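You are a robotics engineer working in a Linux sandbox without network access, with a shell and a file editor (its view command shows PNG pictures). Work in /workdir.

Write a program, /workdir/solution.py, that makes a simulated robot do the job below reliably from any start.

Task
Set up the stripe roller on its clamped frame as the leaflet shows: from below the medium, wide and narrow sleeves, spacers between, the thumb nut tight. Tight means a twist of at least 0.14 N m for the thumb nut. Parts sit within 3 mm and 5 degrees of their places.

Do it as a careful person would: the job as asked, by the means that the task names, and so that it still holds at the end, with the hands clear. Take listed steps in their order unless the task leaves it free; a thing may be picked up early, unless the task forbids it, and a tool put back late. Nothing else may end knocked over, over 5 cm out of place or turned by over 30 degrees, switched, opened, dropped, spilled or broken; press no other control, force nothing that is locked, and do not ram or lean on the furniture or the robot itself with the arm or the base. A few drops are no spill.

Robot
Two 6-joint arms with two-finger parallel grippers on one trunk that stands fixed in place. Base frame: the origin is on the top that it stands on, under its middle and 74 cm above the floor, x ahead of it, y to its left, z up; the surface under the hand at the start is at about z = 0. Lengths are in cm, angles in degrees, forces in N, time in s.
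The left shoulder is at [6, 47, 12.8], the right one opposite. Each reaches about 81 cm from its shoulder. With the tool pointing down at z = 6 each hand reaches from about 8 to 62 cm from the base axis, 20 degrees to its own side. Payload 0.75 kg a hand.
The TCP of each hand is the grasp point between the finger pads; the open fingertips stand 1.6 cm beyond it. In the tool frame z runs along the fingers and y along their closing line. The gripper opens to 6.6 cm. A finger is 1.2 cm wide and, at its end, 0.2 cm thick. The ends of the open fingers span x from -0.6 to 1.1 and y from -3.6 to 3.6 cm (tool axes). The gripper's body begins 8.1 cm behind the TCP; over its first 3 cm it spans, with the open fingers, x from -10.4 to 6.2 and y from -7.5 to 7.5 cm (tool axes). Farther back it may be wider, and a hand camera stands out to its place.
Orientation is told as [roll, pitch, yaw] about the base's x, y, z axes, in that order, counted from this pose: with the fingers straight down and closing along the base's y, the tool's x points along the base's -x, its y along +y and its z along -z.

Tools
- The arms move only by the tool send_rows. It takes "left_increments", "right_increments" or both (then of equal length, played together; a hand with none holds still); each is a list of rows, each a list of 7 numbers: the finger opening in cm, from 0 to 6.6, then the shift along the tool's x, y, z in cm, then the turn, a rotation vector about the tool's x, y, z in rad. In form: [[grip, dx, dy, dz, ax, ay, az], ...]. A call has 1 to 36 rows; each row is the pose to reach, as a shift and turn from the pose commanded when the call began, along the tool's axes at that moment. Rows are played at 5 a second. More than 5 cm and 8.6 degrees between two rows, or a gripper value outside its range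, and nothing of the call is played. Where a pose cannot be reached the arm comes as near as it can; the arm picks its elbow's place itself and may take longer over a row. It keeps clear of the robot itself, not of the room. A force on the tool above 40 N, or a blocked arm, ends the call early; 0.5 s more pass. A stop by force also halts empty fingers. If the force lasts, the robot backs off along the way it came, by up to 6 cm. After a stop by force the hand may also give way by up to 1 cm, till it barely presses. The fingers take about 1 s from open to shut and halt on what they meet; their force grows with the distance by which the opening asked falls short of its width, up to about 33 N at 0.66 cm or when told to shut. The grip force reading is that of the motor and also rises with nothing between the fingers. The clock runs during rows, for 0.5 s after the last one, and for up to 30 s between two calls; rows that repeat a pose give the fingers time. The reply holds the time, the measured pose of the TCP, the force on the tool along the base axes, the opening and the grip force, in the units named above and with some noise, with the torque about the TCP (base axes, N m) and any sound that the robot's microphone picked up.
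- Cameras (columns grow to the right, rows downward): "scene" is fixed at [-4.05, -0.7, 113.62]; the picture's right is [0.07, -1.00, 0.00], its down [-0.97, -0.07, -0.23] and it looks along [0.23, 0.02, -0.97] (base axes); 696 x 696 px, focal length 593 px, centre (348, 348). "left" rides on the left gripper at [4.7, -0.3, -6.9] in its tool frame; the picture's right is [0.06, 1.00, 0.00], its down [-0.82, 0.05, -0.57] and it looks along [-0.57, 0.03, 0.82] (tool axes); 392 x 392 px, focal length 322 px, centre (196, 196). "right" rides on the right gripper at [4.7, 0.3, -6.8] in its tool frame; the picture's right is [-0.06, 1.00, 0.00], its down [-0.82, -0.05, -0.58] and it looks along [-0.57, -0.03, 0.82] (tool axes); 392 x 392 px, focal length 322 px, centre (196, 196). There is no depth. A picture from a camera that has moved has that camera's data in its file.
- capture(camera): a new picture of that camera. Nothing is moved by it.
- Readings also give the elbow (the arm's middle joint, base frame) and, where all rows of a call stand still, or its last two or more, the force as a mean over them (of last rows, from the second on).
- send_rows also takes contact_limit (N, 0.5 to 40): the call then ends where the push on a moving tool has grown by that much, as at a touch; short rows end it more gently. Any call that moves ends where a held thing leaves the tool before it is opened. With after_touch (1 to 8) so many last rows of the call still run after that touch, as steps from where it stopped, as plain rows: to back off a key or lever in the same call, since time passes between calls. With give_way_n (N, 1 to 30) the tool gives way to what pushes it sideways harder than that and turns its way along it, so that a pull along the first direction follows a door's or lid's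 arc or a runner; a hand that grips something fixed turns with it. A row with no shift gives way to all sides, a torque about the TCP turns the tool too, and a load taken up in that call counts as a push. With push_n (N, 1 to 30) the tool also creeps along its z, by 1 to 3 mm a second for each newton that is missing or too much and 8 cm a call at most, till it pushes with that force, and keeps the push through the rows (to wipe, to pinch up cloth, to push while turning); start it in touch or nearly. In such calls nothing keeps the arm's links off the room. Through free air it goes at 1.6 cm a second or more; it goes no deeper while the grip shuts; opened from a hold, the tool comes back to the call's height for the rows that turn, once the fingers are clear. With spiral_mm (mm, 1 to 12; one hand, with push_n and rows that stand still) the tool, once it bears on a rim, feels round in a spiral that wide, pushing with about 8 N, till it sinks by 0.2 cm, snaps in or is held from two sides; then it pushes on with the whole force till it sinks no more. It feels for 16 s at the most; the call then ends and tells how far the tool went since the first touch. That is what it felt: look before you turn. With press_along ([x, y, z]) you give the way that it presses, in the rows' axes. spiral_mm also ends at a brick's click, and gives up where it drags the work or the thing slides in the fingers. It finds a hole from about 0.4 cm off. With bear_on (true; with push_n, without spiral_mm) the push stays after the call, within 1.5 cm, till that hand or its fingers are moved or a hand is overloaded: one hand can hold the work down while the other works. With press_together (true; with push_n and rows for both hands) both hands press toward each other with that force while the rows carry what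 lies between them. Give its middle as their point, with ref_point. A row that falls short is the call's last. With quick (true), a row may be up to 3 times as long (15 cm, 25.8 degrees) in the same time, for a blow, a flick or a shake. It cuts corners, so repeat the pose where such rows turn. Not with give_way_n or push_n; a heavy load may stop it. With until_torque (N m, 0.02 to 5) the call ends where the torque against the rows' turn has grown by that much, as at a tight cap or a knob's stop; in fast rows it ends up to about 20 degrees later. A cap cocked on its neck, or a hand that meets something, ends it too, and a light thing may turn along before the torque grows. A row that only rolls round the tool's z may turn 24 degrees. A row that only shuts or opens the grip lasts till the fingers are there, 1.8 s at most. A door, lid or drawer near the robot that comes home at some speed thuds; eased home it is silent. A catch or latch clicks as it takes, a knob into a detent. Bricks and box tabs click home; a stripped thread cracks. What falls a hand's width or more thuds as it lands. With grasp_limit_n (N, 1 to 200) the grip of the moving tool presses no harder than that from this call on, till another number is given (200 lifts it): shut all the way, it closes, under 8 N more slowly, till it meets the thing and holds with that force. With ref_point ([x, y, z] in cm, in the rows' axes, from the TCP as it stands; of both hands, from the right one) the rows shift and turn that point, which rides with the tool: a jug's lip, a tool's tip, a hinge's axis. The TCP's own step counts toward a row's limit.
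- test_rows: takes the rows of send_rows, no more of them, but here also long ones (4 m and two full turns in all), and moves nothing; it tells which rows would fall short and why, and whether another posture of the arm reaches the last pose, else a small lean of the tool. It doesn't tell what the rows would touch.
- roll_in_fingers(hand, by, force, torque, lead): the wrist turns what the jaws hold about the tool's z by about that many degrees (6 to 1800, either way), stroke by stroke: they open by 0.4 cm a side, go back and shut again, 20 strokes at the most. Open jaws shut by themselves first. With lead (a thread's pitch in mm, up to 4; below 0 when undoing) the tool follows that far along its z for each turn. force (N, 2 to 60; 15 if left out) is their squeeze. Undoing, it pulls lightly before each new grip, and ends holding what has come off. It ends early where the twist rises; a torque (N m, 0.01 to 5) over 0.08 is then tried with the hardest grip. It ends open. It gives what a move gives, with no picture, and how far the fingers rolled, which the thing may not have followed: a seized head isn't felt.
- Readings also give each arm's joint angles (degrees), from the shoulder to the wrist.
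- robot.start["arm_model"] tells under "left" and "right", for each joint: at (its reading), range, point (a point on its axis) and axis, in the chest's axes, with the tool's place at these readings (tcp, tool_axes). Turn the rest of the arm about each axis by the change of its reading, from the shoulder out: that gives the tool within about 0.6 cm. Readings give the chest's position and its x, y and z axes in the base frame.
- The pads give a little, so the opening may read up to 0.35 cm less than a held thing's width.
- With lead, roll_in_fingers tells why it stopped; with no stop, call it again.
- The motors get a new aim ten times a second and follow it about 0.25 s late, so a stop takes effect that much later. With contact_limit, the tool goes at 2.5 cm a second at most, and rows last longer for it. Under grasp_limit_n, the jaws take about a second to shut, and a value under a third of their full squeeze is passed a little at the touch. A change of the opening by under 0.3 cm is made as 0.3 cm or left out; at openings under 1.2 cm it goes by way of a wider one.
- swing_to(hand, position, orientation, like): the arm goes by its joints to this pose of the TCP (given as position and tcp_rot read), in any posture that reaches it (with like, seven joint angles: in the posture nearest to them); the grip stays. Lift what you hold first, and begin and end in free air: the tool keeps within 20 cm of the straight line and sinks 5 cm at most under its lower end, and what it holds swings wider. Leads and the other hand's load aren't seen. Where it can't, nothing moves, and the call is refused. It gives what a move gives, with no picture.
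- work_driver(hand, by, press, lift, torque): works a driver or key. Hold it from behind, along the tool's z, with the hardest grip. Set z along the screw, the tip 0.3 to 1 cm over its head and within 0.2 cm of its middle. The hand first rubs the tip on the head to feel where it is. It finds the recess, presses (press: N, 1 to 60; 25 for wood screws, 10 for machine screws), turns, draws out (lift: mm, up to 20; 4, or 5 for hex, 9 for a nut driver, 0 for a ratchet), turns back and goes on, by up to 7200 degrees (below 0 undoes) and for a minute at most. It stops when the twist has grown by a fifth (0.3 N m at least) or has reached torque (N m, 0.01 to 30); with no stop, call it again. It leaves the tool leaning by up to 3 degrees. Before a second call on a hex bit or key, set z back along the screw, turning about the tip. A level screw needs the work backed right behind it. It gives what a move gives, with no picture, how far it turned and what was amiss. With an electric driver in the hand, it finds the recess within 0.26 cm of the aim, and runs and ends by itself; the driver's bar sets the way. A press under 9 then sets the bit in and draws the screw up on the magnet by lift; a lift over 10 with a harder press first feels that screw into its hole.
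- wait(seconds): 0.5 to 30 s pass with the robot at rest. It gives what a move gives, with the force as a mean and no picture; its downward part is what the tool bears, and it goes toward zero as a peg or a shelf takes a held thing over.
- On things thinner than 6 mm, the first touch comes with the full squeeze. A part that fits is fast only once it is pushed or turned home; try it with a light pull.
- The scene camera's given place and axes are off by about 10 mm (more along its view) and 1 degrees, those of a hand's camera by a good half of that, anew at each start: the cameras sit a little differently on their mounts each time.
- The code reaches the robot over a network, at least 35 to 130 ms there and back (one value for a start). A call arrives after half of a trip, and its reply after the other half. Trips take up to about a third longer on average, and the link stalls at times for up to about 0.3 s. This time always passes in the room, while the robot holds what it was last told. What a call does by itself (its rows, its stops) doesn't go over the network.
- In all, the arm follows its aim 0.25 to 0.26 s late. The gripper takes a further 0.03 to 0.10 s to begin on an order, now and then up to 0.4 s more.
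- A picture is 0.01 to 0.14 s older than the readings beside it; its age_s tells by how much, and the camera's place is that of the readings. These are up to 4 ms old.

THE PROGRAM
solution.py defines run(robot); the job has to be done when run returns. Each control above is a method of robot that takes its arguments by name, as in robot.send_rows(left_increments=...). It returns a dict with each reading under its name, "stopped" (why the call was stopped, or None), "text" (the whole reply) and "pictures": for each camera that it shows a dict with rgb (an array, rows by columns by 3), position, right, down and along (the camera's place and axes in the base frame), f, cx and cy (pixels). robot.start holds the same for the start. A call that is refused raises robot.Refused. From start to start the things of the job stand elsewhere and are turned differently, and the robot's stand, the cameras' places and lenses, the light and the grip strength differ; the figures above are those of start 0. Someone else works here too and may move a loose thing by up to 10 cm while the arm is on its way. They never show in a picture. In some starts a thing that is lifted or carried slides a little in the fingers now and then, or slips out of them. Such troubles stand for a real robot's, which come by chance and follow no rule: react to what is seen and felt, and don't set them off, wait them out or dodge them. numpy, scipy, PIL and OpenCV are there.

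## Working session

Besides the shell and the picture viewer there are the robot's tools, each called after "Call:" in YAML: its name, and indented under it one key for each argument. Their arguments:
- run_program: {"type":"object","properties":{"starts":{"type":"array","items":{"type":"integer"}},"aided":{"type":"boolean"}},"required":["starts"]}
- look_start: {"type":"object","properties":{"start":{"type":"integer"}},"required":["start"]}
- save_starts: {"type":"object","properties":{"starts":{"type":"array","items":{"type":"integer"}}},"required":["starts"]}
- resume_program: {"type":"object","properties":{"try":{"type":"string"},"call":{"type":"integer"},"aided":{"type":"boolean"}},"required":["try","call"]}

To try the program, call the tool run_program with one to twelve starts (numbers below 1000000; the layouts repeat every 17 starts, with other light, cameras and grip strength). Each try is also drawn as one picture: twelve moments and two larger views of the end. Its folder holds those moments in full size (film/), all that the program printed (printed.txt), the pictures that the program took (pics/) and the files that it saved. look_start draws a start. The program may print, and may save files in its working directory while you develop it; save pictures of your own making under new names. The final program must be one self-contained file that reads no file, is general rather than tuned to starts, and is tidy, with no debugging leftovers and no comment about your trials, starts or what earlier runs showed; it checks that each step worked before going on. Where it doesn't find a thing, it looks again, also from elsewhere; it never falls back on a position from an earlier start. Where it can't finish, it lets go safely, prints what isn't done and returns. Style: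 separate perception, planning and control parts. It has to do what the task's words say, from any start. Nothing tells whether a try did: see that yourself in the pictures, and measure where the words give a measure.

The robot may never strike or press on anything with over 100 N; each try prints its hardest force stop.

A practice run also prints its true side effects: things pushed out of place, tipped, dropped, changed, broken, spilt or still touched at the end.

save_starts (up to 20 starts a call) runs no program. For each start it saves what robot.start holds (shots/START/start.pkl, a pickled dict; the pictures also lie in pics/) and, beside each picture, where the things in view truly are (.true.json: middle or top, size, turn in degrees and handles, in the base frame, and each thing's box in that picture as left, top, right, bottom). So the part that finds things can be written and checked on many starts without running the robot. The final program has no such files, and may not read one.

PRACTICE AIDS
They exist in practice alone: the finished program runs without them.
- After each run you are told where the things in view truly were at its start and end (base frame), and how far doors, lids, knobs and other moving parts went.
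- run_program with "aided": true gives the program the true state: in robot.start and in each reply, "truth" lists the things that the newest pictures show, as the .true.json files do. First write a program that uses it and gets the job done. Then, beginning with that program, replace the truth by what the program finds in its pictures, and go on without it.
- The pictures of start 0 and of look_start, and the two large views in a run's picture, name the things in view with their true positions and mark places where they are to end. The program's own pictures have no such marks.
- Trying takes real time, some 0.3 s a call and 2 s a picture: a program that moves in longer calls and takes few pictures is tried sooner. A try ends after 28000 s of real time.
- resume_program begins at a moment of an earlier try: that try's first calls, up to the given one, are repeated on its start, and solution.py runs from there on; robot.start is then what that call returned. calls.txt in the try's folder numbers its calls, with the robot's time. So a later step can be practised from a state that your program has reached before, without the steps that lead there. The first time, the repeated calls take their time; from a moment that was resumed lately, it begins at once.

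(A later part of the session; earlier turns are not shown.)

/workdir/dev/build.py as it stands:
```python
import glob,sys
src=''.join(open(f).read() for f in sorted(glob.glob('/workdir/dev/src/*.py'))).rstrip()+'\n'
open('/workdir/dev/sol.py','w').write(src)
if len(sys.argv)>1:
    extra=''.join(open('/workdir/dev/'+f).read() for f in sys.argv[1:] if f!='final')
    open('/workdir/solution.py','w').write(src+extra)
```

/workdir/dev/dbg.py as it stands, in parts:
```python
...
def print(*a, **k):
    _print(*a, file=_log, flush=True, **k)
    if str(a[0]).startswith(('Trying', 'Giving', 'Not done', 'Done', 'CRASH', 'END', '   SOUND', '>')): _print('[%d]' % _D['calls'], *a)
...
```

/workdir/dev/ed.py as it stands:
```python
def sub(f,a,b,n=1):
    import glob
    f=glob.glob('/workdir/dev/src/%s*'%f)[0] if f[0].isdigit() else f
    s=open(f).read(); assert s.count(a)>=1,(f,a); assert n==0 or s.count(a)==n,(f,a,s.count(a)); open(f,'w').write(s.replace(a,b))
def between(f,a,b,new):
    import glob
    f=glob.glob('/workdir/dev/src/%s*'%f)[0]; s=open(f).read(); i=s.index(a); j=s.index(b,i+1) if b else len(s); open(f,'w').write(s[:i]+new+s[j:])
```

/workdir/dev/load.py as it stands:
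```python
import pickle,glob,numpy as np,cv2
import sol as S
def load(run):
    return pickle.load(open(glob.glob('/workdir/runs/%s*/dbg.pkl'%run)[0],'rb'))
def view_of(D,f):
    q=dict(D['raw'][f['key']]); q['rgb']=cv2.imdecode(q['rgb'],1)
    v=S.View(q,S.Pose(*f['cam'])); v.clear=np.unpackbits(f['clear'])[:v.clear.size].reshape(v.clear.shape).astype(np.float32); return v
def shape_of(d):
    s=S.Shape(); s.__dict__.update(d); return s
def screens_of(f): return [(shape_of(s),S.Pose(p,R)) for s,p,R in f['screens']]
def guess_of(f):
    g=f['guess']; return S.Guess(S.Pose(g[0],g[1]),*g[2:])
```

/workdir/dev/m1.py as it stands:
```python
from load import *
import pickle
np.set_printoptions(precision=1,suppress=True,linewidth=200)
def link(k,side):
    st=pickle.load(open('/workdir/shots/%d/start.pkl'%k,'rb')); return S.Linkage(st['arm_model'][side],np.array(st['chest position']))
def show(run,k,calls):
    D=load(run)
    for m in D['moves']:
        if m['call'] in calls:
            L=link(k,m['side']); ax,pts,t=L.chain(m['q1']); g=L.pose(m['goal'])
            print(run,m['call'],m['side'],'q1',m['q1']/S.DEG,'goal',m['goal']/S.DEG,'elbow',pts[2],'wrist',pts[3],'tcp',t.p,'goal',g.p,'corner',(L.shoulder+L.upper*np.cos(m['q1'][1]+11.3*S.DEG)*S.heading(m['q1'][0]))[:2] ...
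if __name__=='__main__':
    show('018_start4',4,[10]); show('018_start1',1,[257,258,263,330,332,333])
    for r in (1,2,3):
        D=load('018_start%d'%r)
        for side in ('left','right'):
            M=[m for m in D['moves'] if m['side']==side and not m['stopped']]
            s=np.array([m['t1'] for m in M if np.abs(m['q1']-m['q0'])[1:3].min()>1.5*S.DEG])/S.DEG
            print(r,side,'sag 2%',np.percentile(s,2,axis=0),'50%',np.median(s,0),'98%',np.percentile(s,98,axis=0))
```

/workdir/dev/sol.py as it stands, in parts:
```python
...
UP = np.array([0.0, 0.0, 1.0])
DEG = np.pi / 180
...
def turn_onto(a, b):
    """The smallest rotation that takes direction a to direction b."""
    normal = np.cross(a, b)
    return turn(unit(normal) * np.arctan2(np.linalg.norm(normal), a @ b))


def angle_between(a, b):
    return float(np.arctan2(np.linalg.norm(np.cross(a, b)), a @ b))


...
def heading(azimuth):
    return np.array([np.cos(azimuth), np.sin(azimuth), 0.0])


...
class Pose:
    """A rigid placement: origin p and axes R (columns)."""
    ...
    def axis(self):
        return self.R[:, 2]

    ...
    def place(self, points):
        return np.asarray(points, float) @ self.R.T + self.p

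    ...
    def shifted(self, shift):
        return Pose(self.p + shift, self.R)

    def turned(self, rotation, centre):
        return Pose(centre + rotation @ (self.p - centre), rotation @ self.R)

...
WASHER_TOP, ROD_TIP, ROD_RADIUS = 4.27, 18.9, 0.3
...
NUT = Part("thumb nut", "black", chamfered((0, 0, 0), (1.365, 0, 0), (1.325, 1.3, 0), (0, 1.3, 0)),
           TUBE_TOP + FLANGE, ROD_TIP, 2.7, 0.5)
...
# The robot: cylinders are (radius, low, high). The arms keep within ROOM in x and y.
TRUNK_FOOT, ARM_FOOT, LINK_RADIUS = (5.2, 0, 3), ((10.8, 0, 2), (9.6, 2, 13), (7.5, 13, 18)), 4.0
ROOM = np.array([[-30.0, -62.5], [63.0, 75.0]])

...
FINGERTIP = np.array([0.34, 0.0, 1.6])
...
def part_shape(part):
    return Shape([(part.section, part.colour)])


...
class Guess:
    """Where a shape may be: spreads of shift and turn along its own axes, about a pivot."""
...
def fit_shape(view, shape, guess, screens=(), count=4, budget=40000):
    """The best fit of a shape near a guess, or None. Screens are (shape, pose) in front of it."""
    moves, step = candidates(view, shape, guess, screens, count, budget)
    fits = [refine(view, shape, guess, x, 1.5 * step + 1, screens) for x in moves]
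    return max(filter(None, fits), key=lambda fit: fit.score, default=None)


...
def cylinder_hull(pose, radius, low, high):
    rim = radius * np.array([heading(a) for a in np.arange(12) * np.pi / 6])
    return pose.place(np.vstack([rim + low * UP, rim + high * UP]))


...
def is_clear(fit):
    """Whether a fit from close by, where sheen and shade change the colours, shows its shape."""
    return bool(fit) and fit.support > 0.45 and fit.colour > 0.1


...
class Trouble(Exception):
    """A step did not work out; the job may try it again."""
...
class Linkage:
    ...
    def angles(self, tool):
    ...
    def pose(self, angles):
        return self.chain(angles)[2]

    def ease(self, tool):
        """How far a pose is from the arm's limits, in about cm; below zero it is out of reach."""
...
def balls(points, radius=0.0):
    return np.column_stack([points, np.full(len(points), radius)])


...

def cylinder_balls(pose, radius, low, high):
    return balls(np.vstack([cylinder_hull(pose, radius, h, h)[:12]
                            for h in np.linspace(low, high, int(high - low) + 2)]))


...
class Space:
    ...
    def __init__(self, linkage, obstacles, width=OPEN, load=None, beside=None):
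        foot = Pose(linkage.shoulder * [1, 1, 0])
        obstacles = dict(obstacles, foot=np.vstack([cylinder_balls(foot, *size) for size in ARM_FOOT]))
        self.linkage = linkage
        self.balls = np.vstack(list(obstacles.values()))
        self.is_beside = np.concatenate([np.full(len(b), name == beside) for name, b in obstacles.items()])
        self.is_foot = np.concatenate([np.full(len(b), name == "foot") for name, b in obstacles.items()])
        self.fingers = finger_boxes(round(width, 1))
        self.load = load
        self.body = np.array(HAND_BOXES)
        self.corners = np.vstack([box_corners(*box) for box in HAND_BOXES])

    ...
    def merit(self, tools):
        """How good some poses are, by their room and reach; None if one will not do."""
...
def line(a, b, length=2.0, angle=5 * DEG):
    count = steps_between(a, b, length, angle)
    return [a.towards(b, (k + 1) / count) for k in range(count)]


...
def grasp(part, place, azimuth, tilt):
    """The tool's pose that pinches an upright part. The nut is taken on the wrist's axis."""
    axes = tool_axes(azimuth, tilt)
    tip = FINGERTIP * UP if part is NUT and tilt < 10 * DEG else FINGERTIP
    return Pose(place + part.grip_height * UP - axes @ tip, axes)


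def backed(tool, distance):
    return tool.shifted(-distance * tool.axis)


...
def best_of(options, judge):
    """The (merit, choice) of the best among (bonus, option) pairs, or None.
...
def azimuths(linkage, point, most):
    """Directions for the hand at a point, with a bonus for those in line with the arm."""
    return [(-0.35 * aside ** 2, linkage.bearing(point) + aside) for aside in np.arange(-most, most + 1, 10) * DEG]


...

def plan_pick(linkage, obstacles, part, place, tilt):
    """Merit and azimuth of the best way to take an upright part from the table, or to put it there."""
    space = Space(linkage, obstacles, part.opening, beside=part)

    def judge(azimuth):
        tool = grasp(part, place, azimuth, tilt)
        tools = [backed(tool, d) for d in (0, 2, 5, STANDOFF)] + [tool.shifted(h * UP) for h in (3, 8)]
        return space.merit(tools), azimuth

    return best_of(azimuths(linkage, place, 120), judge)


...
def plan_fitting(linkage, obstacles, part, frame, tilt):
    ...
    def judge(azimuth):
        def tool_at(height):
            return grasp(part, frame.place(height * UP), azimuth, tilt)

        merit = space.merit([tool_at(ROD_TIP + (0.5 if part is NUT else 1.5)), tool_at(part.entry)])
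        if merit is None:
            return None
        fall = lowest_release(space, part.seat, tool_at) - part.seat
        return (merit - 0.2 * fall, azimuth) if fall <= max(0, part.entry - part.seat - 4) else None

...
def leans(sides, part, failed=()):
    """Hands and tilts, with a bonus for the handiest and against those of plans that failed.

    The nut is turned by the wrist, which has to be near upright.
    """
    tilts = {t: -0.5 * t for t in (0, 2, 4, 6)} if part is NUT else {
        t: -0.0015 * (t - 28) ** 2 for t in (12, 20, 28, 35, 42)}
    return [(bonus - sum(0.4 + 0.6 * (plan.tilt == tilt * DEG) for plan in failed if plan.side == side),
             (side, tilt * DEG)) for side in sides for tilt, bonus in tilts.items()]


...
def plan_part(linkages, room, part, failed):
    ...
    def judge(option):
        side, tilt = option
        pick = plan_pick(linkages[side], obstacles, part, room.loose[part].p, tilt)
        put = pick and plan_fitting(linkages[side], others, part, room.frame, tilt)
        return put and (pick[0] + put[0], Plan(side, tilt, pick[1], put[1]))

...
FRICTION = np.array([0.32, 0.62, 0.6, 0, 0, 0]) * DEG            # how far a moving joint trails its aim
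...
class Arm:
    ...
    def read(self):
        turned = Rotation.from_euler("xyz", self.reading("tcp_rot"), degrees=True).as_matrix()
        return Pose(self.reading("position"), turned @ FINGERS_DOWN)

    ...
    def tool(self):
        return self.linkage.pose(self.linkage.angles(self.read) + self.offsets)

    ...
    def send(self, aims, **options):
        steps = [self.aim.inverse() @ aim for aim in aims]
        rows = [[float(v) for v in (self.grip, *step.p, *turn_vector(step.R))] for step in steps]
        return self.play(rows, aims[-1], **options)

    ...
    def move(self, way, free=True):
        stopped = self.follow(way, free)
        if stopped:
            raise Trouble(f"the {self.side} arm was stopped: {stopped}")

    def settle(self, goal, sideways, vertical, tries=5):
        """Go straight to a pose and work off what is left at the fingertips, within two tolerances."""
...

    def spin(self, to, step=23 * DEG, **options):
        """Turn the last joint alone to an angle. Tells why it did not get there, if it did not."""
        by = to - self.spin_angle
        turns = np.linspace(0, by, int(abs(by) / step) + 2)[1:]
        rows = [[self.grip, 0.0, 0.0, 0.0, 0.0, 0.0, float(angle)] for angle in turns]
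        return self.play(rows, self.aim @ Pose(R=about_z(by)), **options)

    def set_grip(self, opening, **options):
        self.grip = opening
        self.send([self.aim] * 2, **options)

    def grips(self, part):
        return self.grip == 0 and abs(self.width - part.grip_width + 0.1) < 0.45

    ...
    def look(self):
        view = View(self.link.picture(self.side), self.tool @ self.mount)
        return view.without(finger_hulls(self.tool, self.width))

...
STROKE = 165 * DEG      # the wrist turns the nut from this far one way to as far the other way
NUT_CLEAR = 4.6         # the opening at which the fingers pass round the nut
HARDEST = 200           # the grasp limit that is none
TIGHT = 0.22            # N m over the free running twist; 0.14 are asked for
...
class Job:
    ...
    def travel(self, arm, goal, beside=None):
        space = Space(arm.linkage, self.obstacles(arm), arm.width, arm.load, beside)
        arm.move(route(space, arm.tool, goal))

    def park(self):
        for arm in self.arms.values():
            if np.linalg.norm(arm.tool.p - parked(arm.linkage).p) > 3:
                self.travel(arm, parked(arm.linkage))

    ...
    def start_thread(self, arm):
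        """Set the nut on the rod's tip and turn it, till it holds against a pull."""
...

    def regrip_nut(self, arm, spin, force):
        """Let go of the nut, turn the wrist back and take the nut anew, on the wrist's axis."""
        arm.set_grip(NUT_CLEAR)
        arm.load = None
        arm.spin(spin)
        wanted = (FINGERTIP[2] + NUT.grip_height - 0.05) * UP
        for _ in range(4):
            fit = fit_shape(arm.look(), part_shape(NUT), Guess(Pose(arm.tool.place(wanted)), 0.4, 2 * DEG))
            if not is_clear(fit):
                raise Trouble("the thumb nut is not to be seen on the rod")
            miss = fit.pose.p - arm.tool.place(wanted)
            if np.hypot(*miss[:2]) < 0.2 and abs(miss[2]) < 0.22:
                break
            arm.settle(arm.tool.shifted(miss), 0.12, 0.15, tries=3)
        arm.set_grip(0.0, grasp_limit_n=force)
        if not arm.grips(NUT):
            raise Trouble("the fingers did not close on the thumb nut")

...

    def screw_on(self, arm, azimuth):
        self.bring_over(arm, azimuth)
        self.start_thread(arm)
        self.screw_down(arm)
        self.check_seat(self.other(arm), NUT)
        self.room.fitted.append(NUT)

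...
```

```bash
cd /workdir/dev; cat > ex1.py <<'EOF'

import pickle
np.set_printoptions(precision=2, suppress=True, linewidth=200)
def run(robot):
    job=Job(robot); arm=job.arms['right']; L=arm.linkage; job.park(); rng=np.random.default_rng(0); out=[]
    def rec(tag,goal):
        r=job.link.readings
        out.append(dict(tag=tag,goal=(goal.p,goal.R),aim=(arm.aim.p,arm.aim.R),read=(arm.read.p,arm.read.R),q=r['right_joint angles'] if 'right_joint angles' in r else r['right_joint_angles'],F=r['right_force'],T=r['right_ft_torque'],text=r['text'] if 'short' in r['text'] else '',sag=arm.sag))
    for tilt in (6,):
        p=L.shoulder*[1,1,0]+53.8*heading(0.75)+18.9*UP
        base=grasp(NUT,p,0.75,tilt*DEG)
        job.travel(arm,base); rec('go',base)
        for k in range(14):
            goal=base.shifted(rng.uniform(-0.4,0.4,3))
            for i in range(4):
                arm.settle(goal,0,0,tries=1); rec('settle',goal)
        for k in range(14):
            goal=base.shifted(rng.uniform(-0.4,0.4,3))
            for i in range(8):
                arm.send([arm.aim.shifted(goal.place(FINGERTIP)-arm.tool.place(FINGERTIP))]); rec('creep',goal)
        for k in range(6):
            for d in (-1,1):
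                for i in range(6):
                    arm.send([L.pose(L.angles(arm.aim)+d*0.4*DEG*np.eye(6)[1+k%2])]); rec('joint%d'%(1+k%2),base)
    pickle.dump(out,open('out.pkl','wb'))
EOF
python3 build.py ex1.py
```

```text
(no output)
```

Call:
run_program:
  starts: [6]
  aided: true

```text
start 6: the program ran to its end; ended at 198 s after 243 calls; force stops 0; side effects: none; picture: runs/022_start6/film.png
truly, at the start (base frame, cm): grey end cap middle [16.8, 28.6, 1.1], turned -28.0 degrees; orange end cap middle [25.6, 7.6, 1.1], turned -18.0 degrees; core tube middle [42.0, -14.8, 6.0], turned 162.0 degrees; medium roller sleeve middle [16.7, 17.7, 1.3], turned 13.0 degrees; blue spacer middle [26.7, -6.5, 1.2], turned 105.0 degrees; wide roller sleeve middle [37.5, 22.3, 2.1], turned 16.0 degrees; green spacer middle [20.5, -36.3, 0.7], turned -44.0 degrees; thumb nut middle [33.5, 4.1, 0.8], turned -16.0 degrees; leaflet middle [55.1, 13.7, 13.3], turned -85.0 degrees
truly, at the end (base frame, cm): grey end cap middle [16.8, 28.6, 1.1], turned -28.0 degrees; orange end cap middle [25.6, 7.6, 1.1], turned -18.0 degrees; core tube middle [42.0, -14.8, 6.0], turned 162.0 degrees; medium roller sleeve middle [16.7, 17.7, 1.3], turned 13.0 degrees; blue spacer middle [26.7, -6.5, 1.2], turned 105.0 degrees; wide roller sleeve middle [37.5, 22.3, 2.1], turned 16.0 degrees; green spacer middle [20.5, -36.3, 0.7], turned -44.0 degrees; narrow roller sleeve middle [29.1, 37.8, 0.7], turned -145.0 degrees; thumb nut middle [33.5, 4.1, 0.8], turned -16.0 degrees; leaflet middle [55.1, 13.7, 13.3], turned -85.0 degrees
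```

```bash
cd /workdir/dev; cat > m6.py <<'EOF'
from m1 import *
np.set_printoptions(precision=2,suppress=True,linewidth=220)
O=pickle.load(open('/workdir/runs/022_start6/out.pkl','rb')); L=link(6,'right'); P=lambda t:S.Pose(*t); D=S.DEG
for tag,n in(('settle',4),('creep',8)):
    E=np.array([P(o['read']).place(S.FINGERTIP)-P(o['goal']).place(S.FINGERTIP) for o in O if o['tag']==tag]).reshape(-1,n,3)
    print(tag,'lat',np.sqrt((E[...,:2]**2).sum(2).mean(0)),'z',np.sqrt((E[...,2]**2).mean(0)))
    for e in E[:6]: print('  ',e[:,2])
for o in O[1:12]+[o for o in O if o['tag'].startswith('joint')][:26]:
    r,a=L.angles(P(o['read']))/D,L.angles(P(o['aim']))/D
    print(o['tag'],'q',np.array(o['q'])[[1,3,5]],'mine',r[[1,2,4]],'behind',(a-r)[[1,2,4]],'F',o['F'],o['text'][:50])
EOF
python3 m6.py
```

```text
settle lat [0.19 0.12 0.13 0.13] z [0.27 0.47 0.34 0.28]
   [-0.43  0.19 -0.01  0.22]
   [ 0.22 -0.12 -0.36  0.01]
   [-0.05 -0.71 -0.21 -0.19]
   [ 0.26 -0.49 -0.24  0.33]
   [-0.27  0.66  0.01 -0.1 ]
   [ 0.06 -0.48 -0.06 -0.3 ]
creep lat [0.32 0.21 0.17 0.18 0.19 0.18 0.2  0.17] z [0.61 0.4  0.6  0.64 0.61 0.72 0.67 0.88]
   [ 0.24 -0.21 -0.39 -0.3   1.4  -0.94 -0.65  0.74]
   [ 0.62 -0.33 -0.52  0.69  0.64 -1.19 -0.2   1.14]
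   [-0.28 -0.63 -0.55  1.39 -0.08 -0.81 -0.17  1.08]
   [-0.11 -0.68 -0.05  0.81  0.02 -0.8  -0.25  1.16]
   [-0.98 -0.03  0.35  0.55  0.26 -0.81 -0.15  0.65]
   [ 0.37  0.02 -0.4  -0.5  -0.49  0.81  0.78 -1.28]
settle q [35.7 42.  96.9] mine [43.2  31.01 96.79] behind [1.24 0.31 0.02] F [3.9, 2.8, 2.0] 
settle q [35.5 41.3 96.9] mine [43.44 30.26 96.78] behind [ 1.11 -0.77  0.17] F [0.7, 1.2, 0.0] 
settle q [35.4 41.8 97. ] mine [43.51 30.77 96.84] behind [-0.21 -0.08  0.25] F [0.4, 1.7, 0.8] 
settle q [35.7 40.8 97.7] mine [43.18 29.74 97.54] behind [-0.09 -0.25 -0.38] F [-3.7, -2.6, -1.3] 
settle q [36.  38.9 98.7] mine [42.94 27.98 98.46] behind [-0.24 -0.55 -0.25] F [-0.7, -1.7, -0.3] 
settle q [36.1 39.4 99. ] mine [42.76 28.26 98.9 ] behind [-0.08  0.71 -0.55] F [1.0, 0.7, 1.8] 
settle q [35.9 40.1 98.1] mine [43.01 29.19 97.92] behind [ 0.91 -0.16  0.12] F [4.5, 4.0, 1.6] 
settle q [35.8 39.6 98.8] mine [43.08 28.59 98.59] behind [-0.41 -0.76  0.13] F [-3.8, -2.9, -1.1] 
settle q [37.2 38.  99.1] mine [41.66 26.76 99.  ] behind [-0.01 -0.15 -0.19] F [-4.2, -3.6, -1.4] 
settle q [37.2 39.1 98.8] mine [41.69 28.07 98.62] behind [ 1.2   0.36 -0.14] F [0.8, 0.6, -1.5] 
settle q [37.2 38.2 99. ] mine [41.73 27.2  98.93] behind [ 1.53  0.03 -0.39] F [1.3, 0.9, -0.8] 
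joint1 q [35.7 42.1 95.7] mine [43.19 31.1  95.59] behind [0.76 0.02 0.08] F [1.0, 1.9, 0.6] 
joint1 q [35.7 42.  96.2] mine [43.11 30.75 96.16] behind [ 0.44  0.37 -0.5 ] F [-2.3, -2.8, -2.5] 
joint1 q [35.7 42.  96. ] mine [43.23 30.98 95.85] behind [-0.09  0.15 -0.19] F [-1.2, -2.1, 0.3] 
joint1 q [35.8 41.9 95.8] mine [43.07 30.94 95.63] behind [-0.33  0.18  0.03] F [0.4, 0.4, 0.5] 
joint1 q [36.3 42.2 95.7] mine [42.5  30.89 95.7 ] behind [-0.15  0.23 -0.04] F [0.9, 1.4, 1.5] 
joint1 q [36.7 42.1 96.1] mine [42.09 30.94 96.05] behind [-0.15  0.18 -0.39] F [-1.4, -0.7, 0.0] 
joint1 q [37.  41.2 96.9] mine [41.95 30.23 96.82] behind [ 0.39  0.89 -1.15] F [-3.7, -2.8, -2.4] 
joint1 q [37.  41.4 96.4] mine [41.95 30.47 96.18] behind [ 0.8   0.66 -0.52] F [2.0, 1.6, 1.5] 
joint1 q [37.  41.4 96.5] mine [41.89 30.32 96.37] behind [ 1.26  0.81 -0.71] F [2.6, 2.6, 0.6] 
joint1 q [36.7 41.5 96.2] mine [42.19 30.53 95.96] behind [ 1.36  0.6  -0.3 ] F [4.1, 3.7, 2.0] 
joint1 q [36.3 41.5 96.2] mine [42.58 30.48 96.1 ] behind [ 1.37  0.64 -0.44] F [4.4, 4.1, 1.4] 
joint1 q [36.1 41.5 96.4] mine [42.76 30.54 96.22] behind [ 1.59  0.58 -0.55] F [2.1, 2.3, -0.2] 
joint2 q [35.8 41.5 96.3] mine [42.99 30.41 96.28] behind [ 1.36  0.32 -0.62] F [2.0, 1.8, 1.1] 
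joint2 q [35.8 41.  96.4] mine [43.1  30.03 96.27] behind [ 1.25  0.29 -0.61] F [-1.3, -1.1, -1.6] 
joint2 q [35.8 40.7 96.3] mine [43.11 29.78 96.14] behind [ 1.23  0.14 -0.47] F [0.5, 0.9, -1.4] 
joint2 q [35.8 40.2 96.4] mine [43.08 29.12 96.26] behind [ 1.26  0.4  -0.6 ] F [-0.6, -0.4, -0.5] 
joint2 q [35.7 39.8 96.3] mine [43.18 28.8  96.18] behind [ 1.16  0.32 -0.51] F [-0.6, -0.4, -0.7] 
joint2 q [35.7 39.2 96.2] mine [43.02 28.   96.23] behind [ 1.32  0.72 -0.56] F [2.1, 2.4, 0.5] 
joint2 q [35.7 39.4 96.1] mine [43.1  28.25 95.96] behind [ 1.24  0.87 -0.29] F [4.1, 3.3, 1.8] 
joint2 q [35.7 39.4 96.3] mine [43.16 28.36 96.2 ] behind [ 1.18  1.16 -0.54] F [2.2, 2.3, 0.9] 
joint2 q [35.7 39.8 96.2] mine [43.1  28.61 96.19] behind [ 1.25  1.31 -0.52] F [3.3, 1.9, 2.2] 
joint2 q [35.7 40.8 96.2] mine [43.25 29.87 95.97] behind [ 1.1   0.45 -0.31] F [0.9, 0.7, 0.2] 
joint2 q [35.7 40.8 96.4] mine [43.18 29.72 96.26] behind [ 1.16  1.   -0.6 ] F [2.0, 2.3, 0.1] 
joint2 q [35.7 40.8 96.7] mine [43.18 29.7  96.59] behind [ 1.16  1.43 -0.92] F [1.0, 0.8, -0.2] 
joint1 q [35.7 41.1 96.4] mine [43.2  30.02 96.28] behind [ 0.74  1.1  -0.61] F [2.8, 2.6, 1.4] 
joint1 q [35.7 41.2 96.6] mine [43.22 30.19 96.43] behind [ 0.33  0.94 -0.77] F [-0.2, -1.3, 0.0] 
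```

```bash
cd /workdir/dev; cat > e.py <<'EOF'
from ed import *
sub('20','''TRUNK_FOOT, ARM_FOOT, LINK_RADIUS = (5.2, 0, 3), ((10.8, 0, 2), (9.6, 2, 13), (7.5, 13, 18)), 4.0
''','''TRUNK_FOOT, LINK_RADIUS = (5.2, 0, 3), 4.0
ARM_FOOT = ((10.8, 0, 2), (9.6, 2, 13), (7.5, 13, 18))
FOOT_KEEP_OUT = ((10.8, 0, 13), (9.5, 13, 18))
''')
sub('50','for size in ARM_FOOT]))\n        self.linkage','for size in FOOT_KEEP_OUT]))\n        self.linkage')
sub('50','''def cylinder_balls(pose, radius, low, high):
    return balls(np.vstack([cylinder_hull(pose, radius, h, h)[:12]
                            for h in np.linspace(low, high, int(high - low) + 2)]))
''','''def cylinder_balls(pose, radius, low, high):
    rim = [radius * heading(a) for a in np.linspace(0, 2 * np.pi, max(12, int(4 * radius)), endpoint=False)]
    return balls(pose.place(np.vstack([rim + h * UP for h in np.linspace(low, high, int(high - low) + 2)])))
''')
sub('50','''def plan_pick(linkage, obstacles, part, place, tilt):''','''def plan_pick(linkage, obstacles, part, place, tilt, shunned=()):''')
sub('50','''        return space.merit(tools), azimuth

    return best_of(azimuths(linkage, place, 120), judge)''','''        return space.merit(tools), azimuth

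    return best_of([(bonus - sum(angle_between(heading(azimuth), heading(other)) < 25 * DEG for other in shunned), azimuth)
                    for bonus, azimuth in azimuths(linkage, place, 130)], judge)''')
sub('50','''        if merit is None:
            return None
        fall =''','''        if merit is None or part is NUT and linkage.ease(tool_at(ROD_TIP + 0.5)) < 1.5:
            return None
        fall =''')
sub('50','''    tilts = {t: -0.5 * t for t in (0, 2, 4, 6)} if part is NUT else {
        t: -0.0015 * (t - 28) ** 2 for t in (12, 20, 28, 35, 42)}''','''    tilts = {t: -0.5 * t for t in range(10)} if part is NUT else {
        t: -0.0015 * (t - 28) ** 2 for t in (0, 12, 20, 28, 35, 42)}''')
sub('50','''pick = plan_pick(linkages[side], obstacles, part, room.loose[part].p, tilt)''','''pick = plan_pick(linkages[side], obstacles, part, room.loose[part].p, tilt, [plan.pick_azimuth for plan in failed])''',2)
sub('60','''    def spin(self, to,''','''    def relax(self):
        """Take back the lead on the big joints, so that they stay where they are."""
        self.send([self.linkage.pose(self.linkage.angles(self.aim) - np.where(FRICTION > 0, self.behind - self.sag, 0))])

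    def spin(self, to,''')
between('70','    def regrip_nut','    def screw_on','''    def regrip_nut(self, arm, lean, spin, force):
        """Let go of the nut, turn the wrist back and take the nut anew, on the wrist's axis."""
        arm.relax()
        arm.set_grip(NUT_CLEAR)
        arm.load = None
        arm.spin(spin)
        middle, wanted = NUT.grip_height * UP, FINGERTIP * UP
        place = arm.tool.place(wanted)
        for _ in range(6):
            tips = arm.tool.place(wanted)
            fit = fit_shape(arm.look(), part_shape(NUT), Guess(Pose(place - middle), 0.5, 2 * DEG, pivot=middle))
            if not is_clear(fit):
                break
            place = fit.pivot
            if np.hypot(*(place - tips)[:2]) < 0.3 and -0.3 < tips[2] - place[2] < 0.3:
                arm.set_grip(0.0, grasp_limit_n=force)
                if arm.grips(NUT):
                    return
                break
            arm.settle(arm.tool.turned(turn_onto(arm.tool.axis, lean), tips).shifted(place - tips), 0.15, 0.18, tries=4)
            arm.relax()
        raise Trouble("the fingers do not get hold of the thumb nut on the rod")

    def tighten(self, arm, lean, free_twist):
        """Turn the nut on in small steps with the hardest grip, and tell whether it came tight."""
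        self.regrip_nut(arm, lean, -STROKE / 2, HARDEST)
        width = arm.width
        for _ in range(14):
            stopped = arm.spin(arm.spin_angle + 3 * DEG)
            if arm.twist > free_twist + TIGHT:
                return True
            if stopped or arm.width < width - 0.1:
                break
        return False

    def screw_down(self, arm, lean):
        """Run the nut down stroke by stroke, and tighten it."""
        free_twists = [0.06]
        for _ in range(14):
            self.regrip_nut(arm, lean, -STROKE, 15)
            if not arm.spin(STROKE, 14 * DEG, until_torque=0.08):
                free_twists.append(arm.twist)
            elif self.tighten(arm, lean, np.median(free_twists)):
                arm.relax()
                arm.set_grip(NUT_CLEAR)
                arm.spin(0.0)
                arm.move(line(arm.tool, backed(arm.tool, 3.5), 1.2))
                return
        raise Trouble("the thumb nut does not come tight")

''')
sub('70','''        self.start_thread(arm)
        self.screw_down(arm)''','''        lean = arm.tool.axis
        self.start_thread(arm)
        self.screw_down(arm, lean)''')
EOF
python3 e.py; python3 build.py dbg.py; nproc; (for g in "0 1 2 3" "4 5 6 7" "8 9 10 11" "12 13 14 15 16"; do python3 t8.py $g & done; wait) 2>&1 | sort -n
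```

```text
2
0 r28(2.5) l42 l35(0.5) r28 l28 r28 l28 r28 l28* r0 | [] 34s
1 l35(0.5) r28 l35(0.5) r28 l28 r0 l20 l28 l20* r0 | [] 28s
2 l35(0.5) r28 l35(0.5) l28 r28 r20 l28 r35 r7 | [] 26s
3 l35(0.5) l35 l35(0.5) r28 l28 r28 l20 r28 l20* r0 | [] 32s
4 l42 r35 l35(0.5) r28 l28 r28 l12 r28 r12* r0 | [] 51s
5 l35(0.5) r28 l35(0.5) r28 l28 r28 l28 l28 l28* r0 | [] 44s
6 l35(0.5) r20 l35(0.5) r28 l28 r28 ? r28 l42* r6 | [] 30s
7 l35(0.5) r28 l35(0.5) r28 r28 r28 l28 r20 l28* r0 | [] 12s
8 l35(0.5) l28 l35(0.5) r28 r28 r28 l28 r28 l20* r0 | [] 30s
9 l35(0.5) l35 l35(0.5) r28 l28 r28 l28 r28 l35* r6 | [] 30s
10 l35(0.5) r20 l35(0.5) r28 r35 r28 l28 r20 r0 | [] 24s
11 r28(2.5) r28 l35(0.5) l28 l28 r12 l20 r28 l20* r0 | [] 38s
12 l35(0.5) r28 l35(0.5) r28 l28 r28 l28 r28 l28* r0 | [] 33s
13 l35(0.5) r35 l35(0.5) r28 l35 r20 l28 r28 l35* r0 | [] 32s
14 l35(0.5) r20 l35(0.5) l28 l28 r35 l28 r28 l20* r0 | [] 27s
15 l35(0.5) r28 l35(0.5) l35 l20 r28 l28 r28 r0 | ['wide:watch 0.1(8.0,1.9)', 'narr:watch 0.8(8.0,2.5)'] 32s
16 l35(0.5) r28 l35(0.5) r28 l28 r28 l28 l28 l20* r0 | [] 12s
```

Call:
run_program:
  starts: [6,7,9,8,10,11]
  aided: true

```text
start 6: the program ran to its end; ended at 759 s after 530 calls; force stops 0; side effects: none; picture: runs/023_start6/film.png
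truly, at the start (base frame, cm): grey end cap middle [16.8, 28.6, 1.1], turned -28.0 degrees; orange end cap middle [25.6, 7.6, 1.1], turned -18.0 degrees; core tube middle [42.0, -14.8, 6.0], turned 162.0 degrees; medium roller sleeve middle [16.7, 17.7, 1.3], turned 13.0 degrees; blue spacer middle [26.7, -6.5, 1.2], turned 105.0 degrees; wide roller sleeve middle [37.5, 22.3, 2.1], turned 16.0 degrees; green spacer middle [20.5, -36.3, 0.7], turned -44.0 degrees; thumb nut middle [33.5, 4.1, 0.8], turned -16.0 degrees; leaflet middle [55.1, 13.7, 13.3], turned -85.0 degrees
truly, at the end (base frame, cm): grey end cap middle [35.5, -2.0, 5.3], turned 51.0 degrees; orange end cap middle [35.5, -2.0, 17.0], turned -29.0 degrees; medium roller sleeve middle [35.6, -2.0, 6.3], turned 53.0 degrees; blue spacer middle [35.5, -2.1, 8.8], turned 138.0 degrees; wide roller sleeve middle [35.5, -2.1, 12.1], turned -36.0 degrees; green spacer middle [35.5, -2.0, 14.9], turned 79.0 degrees; narrow roller sleeve middle [35.5, -2.0, 16.3], turned -152.0 degrees; thumb nut middle [35.5, -2.0, 18.9], turned -52.0 degrees; leaflet middle [55.1, 13.7, 13.3], turned -85.0 degrees
[530] Done.
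[530] END calls 530 real 550

start 7: the program ran to its end; ended at 411 s after 276 calls; force stops 0; side effects: none; picture: runs/023_start7/film.png
truly, at the start (base frame, cm): grey end cap middle [11.8, -14.8, 1.1], turned 8.0 degrees; orange end cap middle [47.7, -13.0, 1.1], turned 51.0 degrees; core tube middle [10.9, -31.6, 6.0], turned 26.0 degrees; medium roller sleeve middle [26.9, 18.8, 1.3], turned 160.0 degrees; blue spacer middle [21.1, -28.7, 1.2], turned -125.0 degrees; wide roller sleeve middle [31.1, 8.0, 2.1], turned -59.0 degrees; green spacer middle [22.1, -45.9, 0.7], turned 128.0 degrees; narrow roller sleeve middle [27.6, 32.4, 0.7], turned -43.0 degrees; thumb nut middle [39.1, 5.2, 0.8], turned -95.0 degrees; red tester pot middle [27.5, 65.0, 1.5], turned -85.0 degrees; blue tester pot middle [17.5, 66.0, 1.5], turned -110.0 degrees
truly, at the end (base frame, cm): grey end cap middle [35.5, -7.0, 5.3], turned 50.0 degrees; orange end cap middle [47.7, -13.0, 1.1], turned 51.0 degrees; core tube middle [35.5, -7.0, 11.1], turned -115.0 degrees; medium roller sleeve middle [35.5, -7.1, 6.4], turned -178.0 degrees; blue spacer middle [35.5, -7.1, 8.8], turned -171.0 degrees; wide roller sleeve middle [35.5, -7.0, 12.1], turned -93.0 degrees; green spacer middle [22.1, -45.9, 0.7], turned 128.0 degrees; narrow roller sleeve middle [27.6, 32.4, 0.7], turned -43.0 degrees; thumb nut middle [39.1, 5.2, 0.8], turned -95.0 degrees; red tester pot middle [27.5, 65.0, 1.5], turned -85.0 degrees; leaflet middle [57.1, 16.6, 13.3], turned -81.0 degrees; blue tester pot middle [17.5, 66.0, 1.5], turned -110.0 degrees
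[217] Trying again: the wide sleeve is not where it was
[265] Trying again: no hand can take the green spacer from where it is
[268] Trying again: no hand can take the green spacer from where it is
[271] Trying again: no hand can take the green spacer from where it is
[274] Giving up: no hand can take the green spacer from where it is
[276] Not done: the green spacer and what follows it
[276] END calls 276 real 305

start 9: the program ran to its end; ended at 780 s after 535 calls; force stops 3, the hardest at 44 N; side effects: none; picture: runs/023_start9/film.png
truly, at the start (base frame, cm): grey end cap middle [24.0, 12.7, 1.1], turned -98.0 degrees; orange end cap middle [12.9, -24.7, 1.1], turned 115.0 degrees; core tube middle [19.1, -14.2, 6.0], turned 56.0 degrees; medium roller sleeve middle [24.1, 22.4, 1.3], turned -115.0 degrees; blue spacer middle [24.3, -27.6, 1.2], turned -40.0 degrees; wide roller sleeve middle [40.6, 17.2, 2.1], turned 32.0 degrees; green spacer middle [36.4, -39.7, 0.7], turned 108.0 degrees; narrow roller sleeve middle [20.4, 31.5, 0.7], turned -156.0 degrees; thumb nut middle [39.1, 5.0, 0.8], turned -78.0 degrees; leaflet middle [60.0, 20.5, 13.3], turned -86.0 degrees; blue tester pot middle [17.5, 71.0, 1.5], turned -110.0 degrees
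truly, at the end (base frame, cm): orange end cap middle [35.5, -2.0, 17.0], turned 100.0 degrees; medium roller sleeve middle [35.5, -2.1, 6.3], turned -91.0 degrees; wide roller sleeve middle [35.5, -2.1, 12.1], turned 34.0 degrees; narrow roller sleeve middle [35.4, -2.0, 16.3], turned -43.0 degrees; thumb nut middle [18.5, 0.0, 0.8], turned -107.0 degrees
[361] Trying again: the orange end cap does not sit in the fingers as it should
[445] Trying again: the right arm was stopped: stopped in row 1 (right hand): the force on the tool passed its limit at 44 N (the readings are from after the stop); the commanded pose is now the measured one
[459] Trying again: the right arm was stopped: stopped in row 1 (right hand): the force on the tool passed its limit at 42 N (the readings are from after the stop); the commanded pose is now the measured one
[472] Trying again: the right arm was stopped: stopped in row 1 (right hand): the force on the tool passed its limit at 40 N (the readings are from after the stop); the commanded pose is now the measured one
[532] Giving up: the thumb nut cannot be brought to the rod
[535] Not done: the thumb nut and what follows it
[535] END calls 535 real 543

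start 8: the program ran to its end; ended at 763 s after 515 calls; force stops 0; side effects: none; picture: runs/023_start8/film.png
truly, at the start (base frame, cm): grey end cap middle [13.0, 0.8, 1.1], turned 101.0 degrees; orange end cap middle [41.8, -30.0, 1.1], turned -53.0 degrees; core tube middle [36.6, -1.0, 6.0], turned 70.0 degrees; medium roller sleeve middle [31.9, 22.3, 1.3], turned -77.0 degrees; blue spacer middle [23.4, -24.3, 1.2], turned 146.0 degrees; wide roller sleeve middle [22.8, 12.3, 2.1], turned -60.0 degrees; green spacer middle [11.9, -31.3, 0.7], turned 127.0 degrees; narrow roller sleeve middle [19.7, 32.8, 0.7], turned 139.0 degrees; thumb nut middle [31.1, 13.7, 0.8], turned -141.0 degrees; leaflet middle [50.9, 28.5, 13.3], turned -97.0 degrees; red tester pot middle [22.5, 70.0, 1.5], turned -85.0 degrees; right window middle [76.2, 55.3, 53.7], turned to 0.0 degrees (shut 0.0, open 40.0)
truly, at the end (base frame, cm): grey end cap middle [30.5, -2.0, 5.3], turned 151.0 degrees; orange end cap middle [30.5, -2.0, 17.0], turned -50.0 degrees; medium roller sleeve middle [30.6, -2.0, 6.3], turned -57.0 degrees; blue spacer middle [30.6, -2.0, 8.8], turned -143.0 degrees; wide roller sleeve middle [30.6, -2.0, 12.1], turned -64.0 degrees; green spacer middle [30.6, -2.0, 14.9], turned 11.0 degrees; narrow roller sleeve middle [30.6, -2.0, 16.3], turned -137.0 degrees; thumb nut middle [30.5, -2.0, 18.9], turned 168.0 degrees; leaflet middle [50.9, 28.5, 13.3], turned -97.0 degrees; red tester pot middle [22.5, 70.0, 1.5], turned -85.0 degrees
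truly, parts that move: right window turns from 0 (shut) to 40 (open) degrees: 0 at the start, 0 to 0 on the way, 0 at the end
[515] Done.
[515] END calls 515 real 543

start 10: the program ran to its end; ended at 751 s after 517 calls; force stops 0; side effects: none; picture: runs/023_start10/film.png
truly, at the start (base frame, cm): grey end cap middle [23.5, -5.8, 1.1], turned -140.0 degrees; orange end cap middle [29.0, -41.5, 1.1], turned 97.0 degrees; core tube middle [42.7, -30.1, 6.0], turned -121.0 degrees; medium roller sleeve middle [25.6, 11.4, 1.3], turned -113.0 degrees; blue spacer middle [28.0, -20.9, 1.2], turned -10.0 degrees; wide roller sleeve middle [35.8, 14.8, 2.1], turned -110.0 degrees; green spacer middle [18.7, -29.0, 0.7], turned -19.0 degrees; narrow roller sleeve middle [27.4, 30.3, 0.7], turned 78.0 degrees; thumb nut middle [31.1, 4.1, 0.8], turned -128.0 degrees; red tester pot middle [27.5, 65.0, 1.5], turned -85.0 degrees; blue tester pot middle [17.5, 66.0, 1.5], turned -110.0 degrees
truly, at the end (base frame, cm): orange end cap middle [35.5, -7.0, 17.0], turned -175.0 degrees; medium roller sleeve middle [35.6, -6.9, 6.3], turned -142.0 degrees; blue spacer middle [35.6, -7.0, 8.8], turned 44.0 degrees; wide roller sleeve middle [35.6, -7.0, 12.1], turned -94.0 degrees; green spacer middle [35.6, -7.0, 14.9], turned -89.0 degrees; narrow roller sleeve middle [35.6, -6.9, 16.3], turned 95.0 degrees; thumb nut middle [35.5, -7.0, 18.9], turned -145.0 degrees; red tester pot middle [27.5, 65.0, 1.5], turned -85.0 degrees; blue tester pot middle [17.5, 66.0, 1.5], turned -110.0 degrees; leaflet middle [58.4, 11.2, 13.3], turned -99.0 degrees
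[375] Trying again: the orange end cap does not sit in the fingers as it should
[517] Done.
[517] END calls 517 real 539

start 11: the program ran to its end; ended at 861 s after 569 calls; force stops 0; side effects: none; picture: runs/023_start11/film.png
truly, at the start (base frame, cm): grey end cap middle [4.8, -10.8, 1.1], turned -17.0 degrees; orange end cap middle [27.7, -26.6, 1.1], turned 149.0 degrees; core tube middle [36.9, -18.2, 6.0], turned 27.0 degrees; medium roller sleeve middle [15.0, 14.5, 1.3], turned -12.0 degrees; blue spacer middle [13.5, -11.7, 1.2], turned 24.0 degrees; wide roller sleeve middle [28.5, 20.8, 2.1], turned -110.0 degrees; green spacer middle [25.7, -36.4, 0.7], turned -60.0 degrees; narrow roller sleeve middle [29.3, 33.4, 0.7], turned -121.0 degrees; thumb nut middle [28.9, 8.3, 0.8], turned -54.0 degrees; leaflet middle [48.7, 22.8, 13.3], turned -102.0 degrees; red tester pot middle [17.5, 70.0, 1.5], turned -85.0 degrees
truly, at the end (base frame, cm): orange end cap middle [25.5, -2.0, 17.0], turned 132.0 degrees; medium roller sleeve middle [25.5, -2.0, 6.3], turned -35.0 degrees; blue spacer middle [25.5, -1.9, 8.8], turned 49.0 degrees; wide roller sleeve middle [25.5, -2.0, 12.1], turned -119.0 degrees; green spacer middle [25.5, -1.9, 14.9], turned -44.0 degrees; narrow roller sleeve middle [25.5, -1.9, 16.3], turned -133.0 degrees; thumb nut middle [25.5, -2.0, 18.9], turned -87.0 degrees; leaflet middle [48.7, 22.8, 13.3], turned -102.0 degrees; right window middle [71.2, 55.3, 53.7], turned to 0.0 degrees (shut 0.0, open 40.0)
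truly, parts that move: right window turns from 0 (shut) to 40 (open) degrees: 0 at the start, 0 to 0 on the way, 0 at the end
[224] Trying again: the wide sleeve is not where it was
[429] Trying again: the left arm was stopped: the pose is out of reach
[569] Done.
[569] END calls 569 real 614
```

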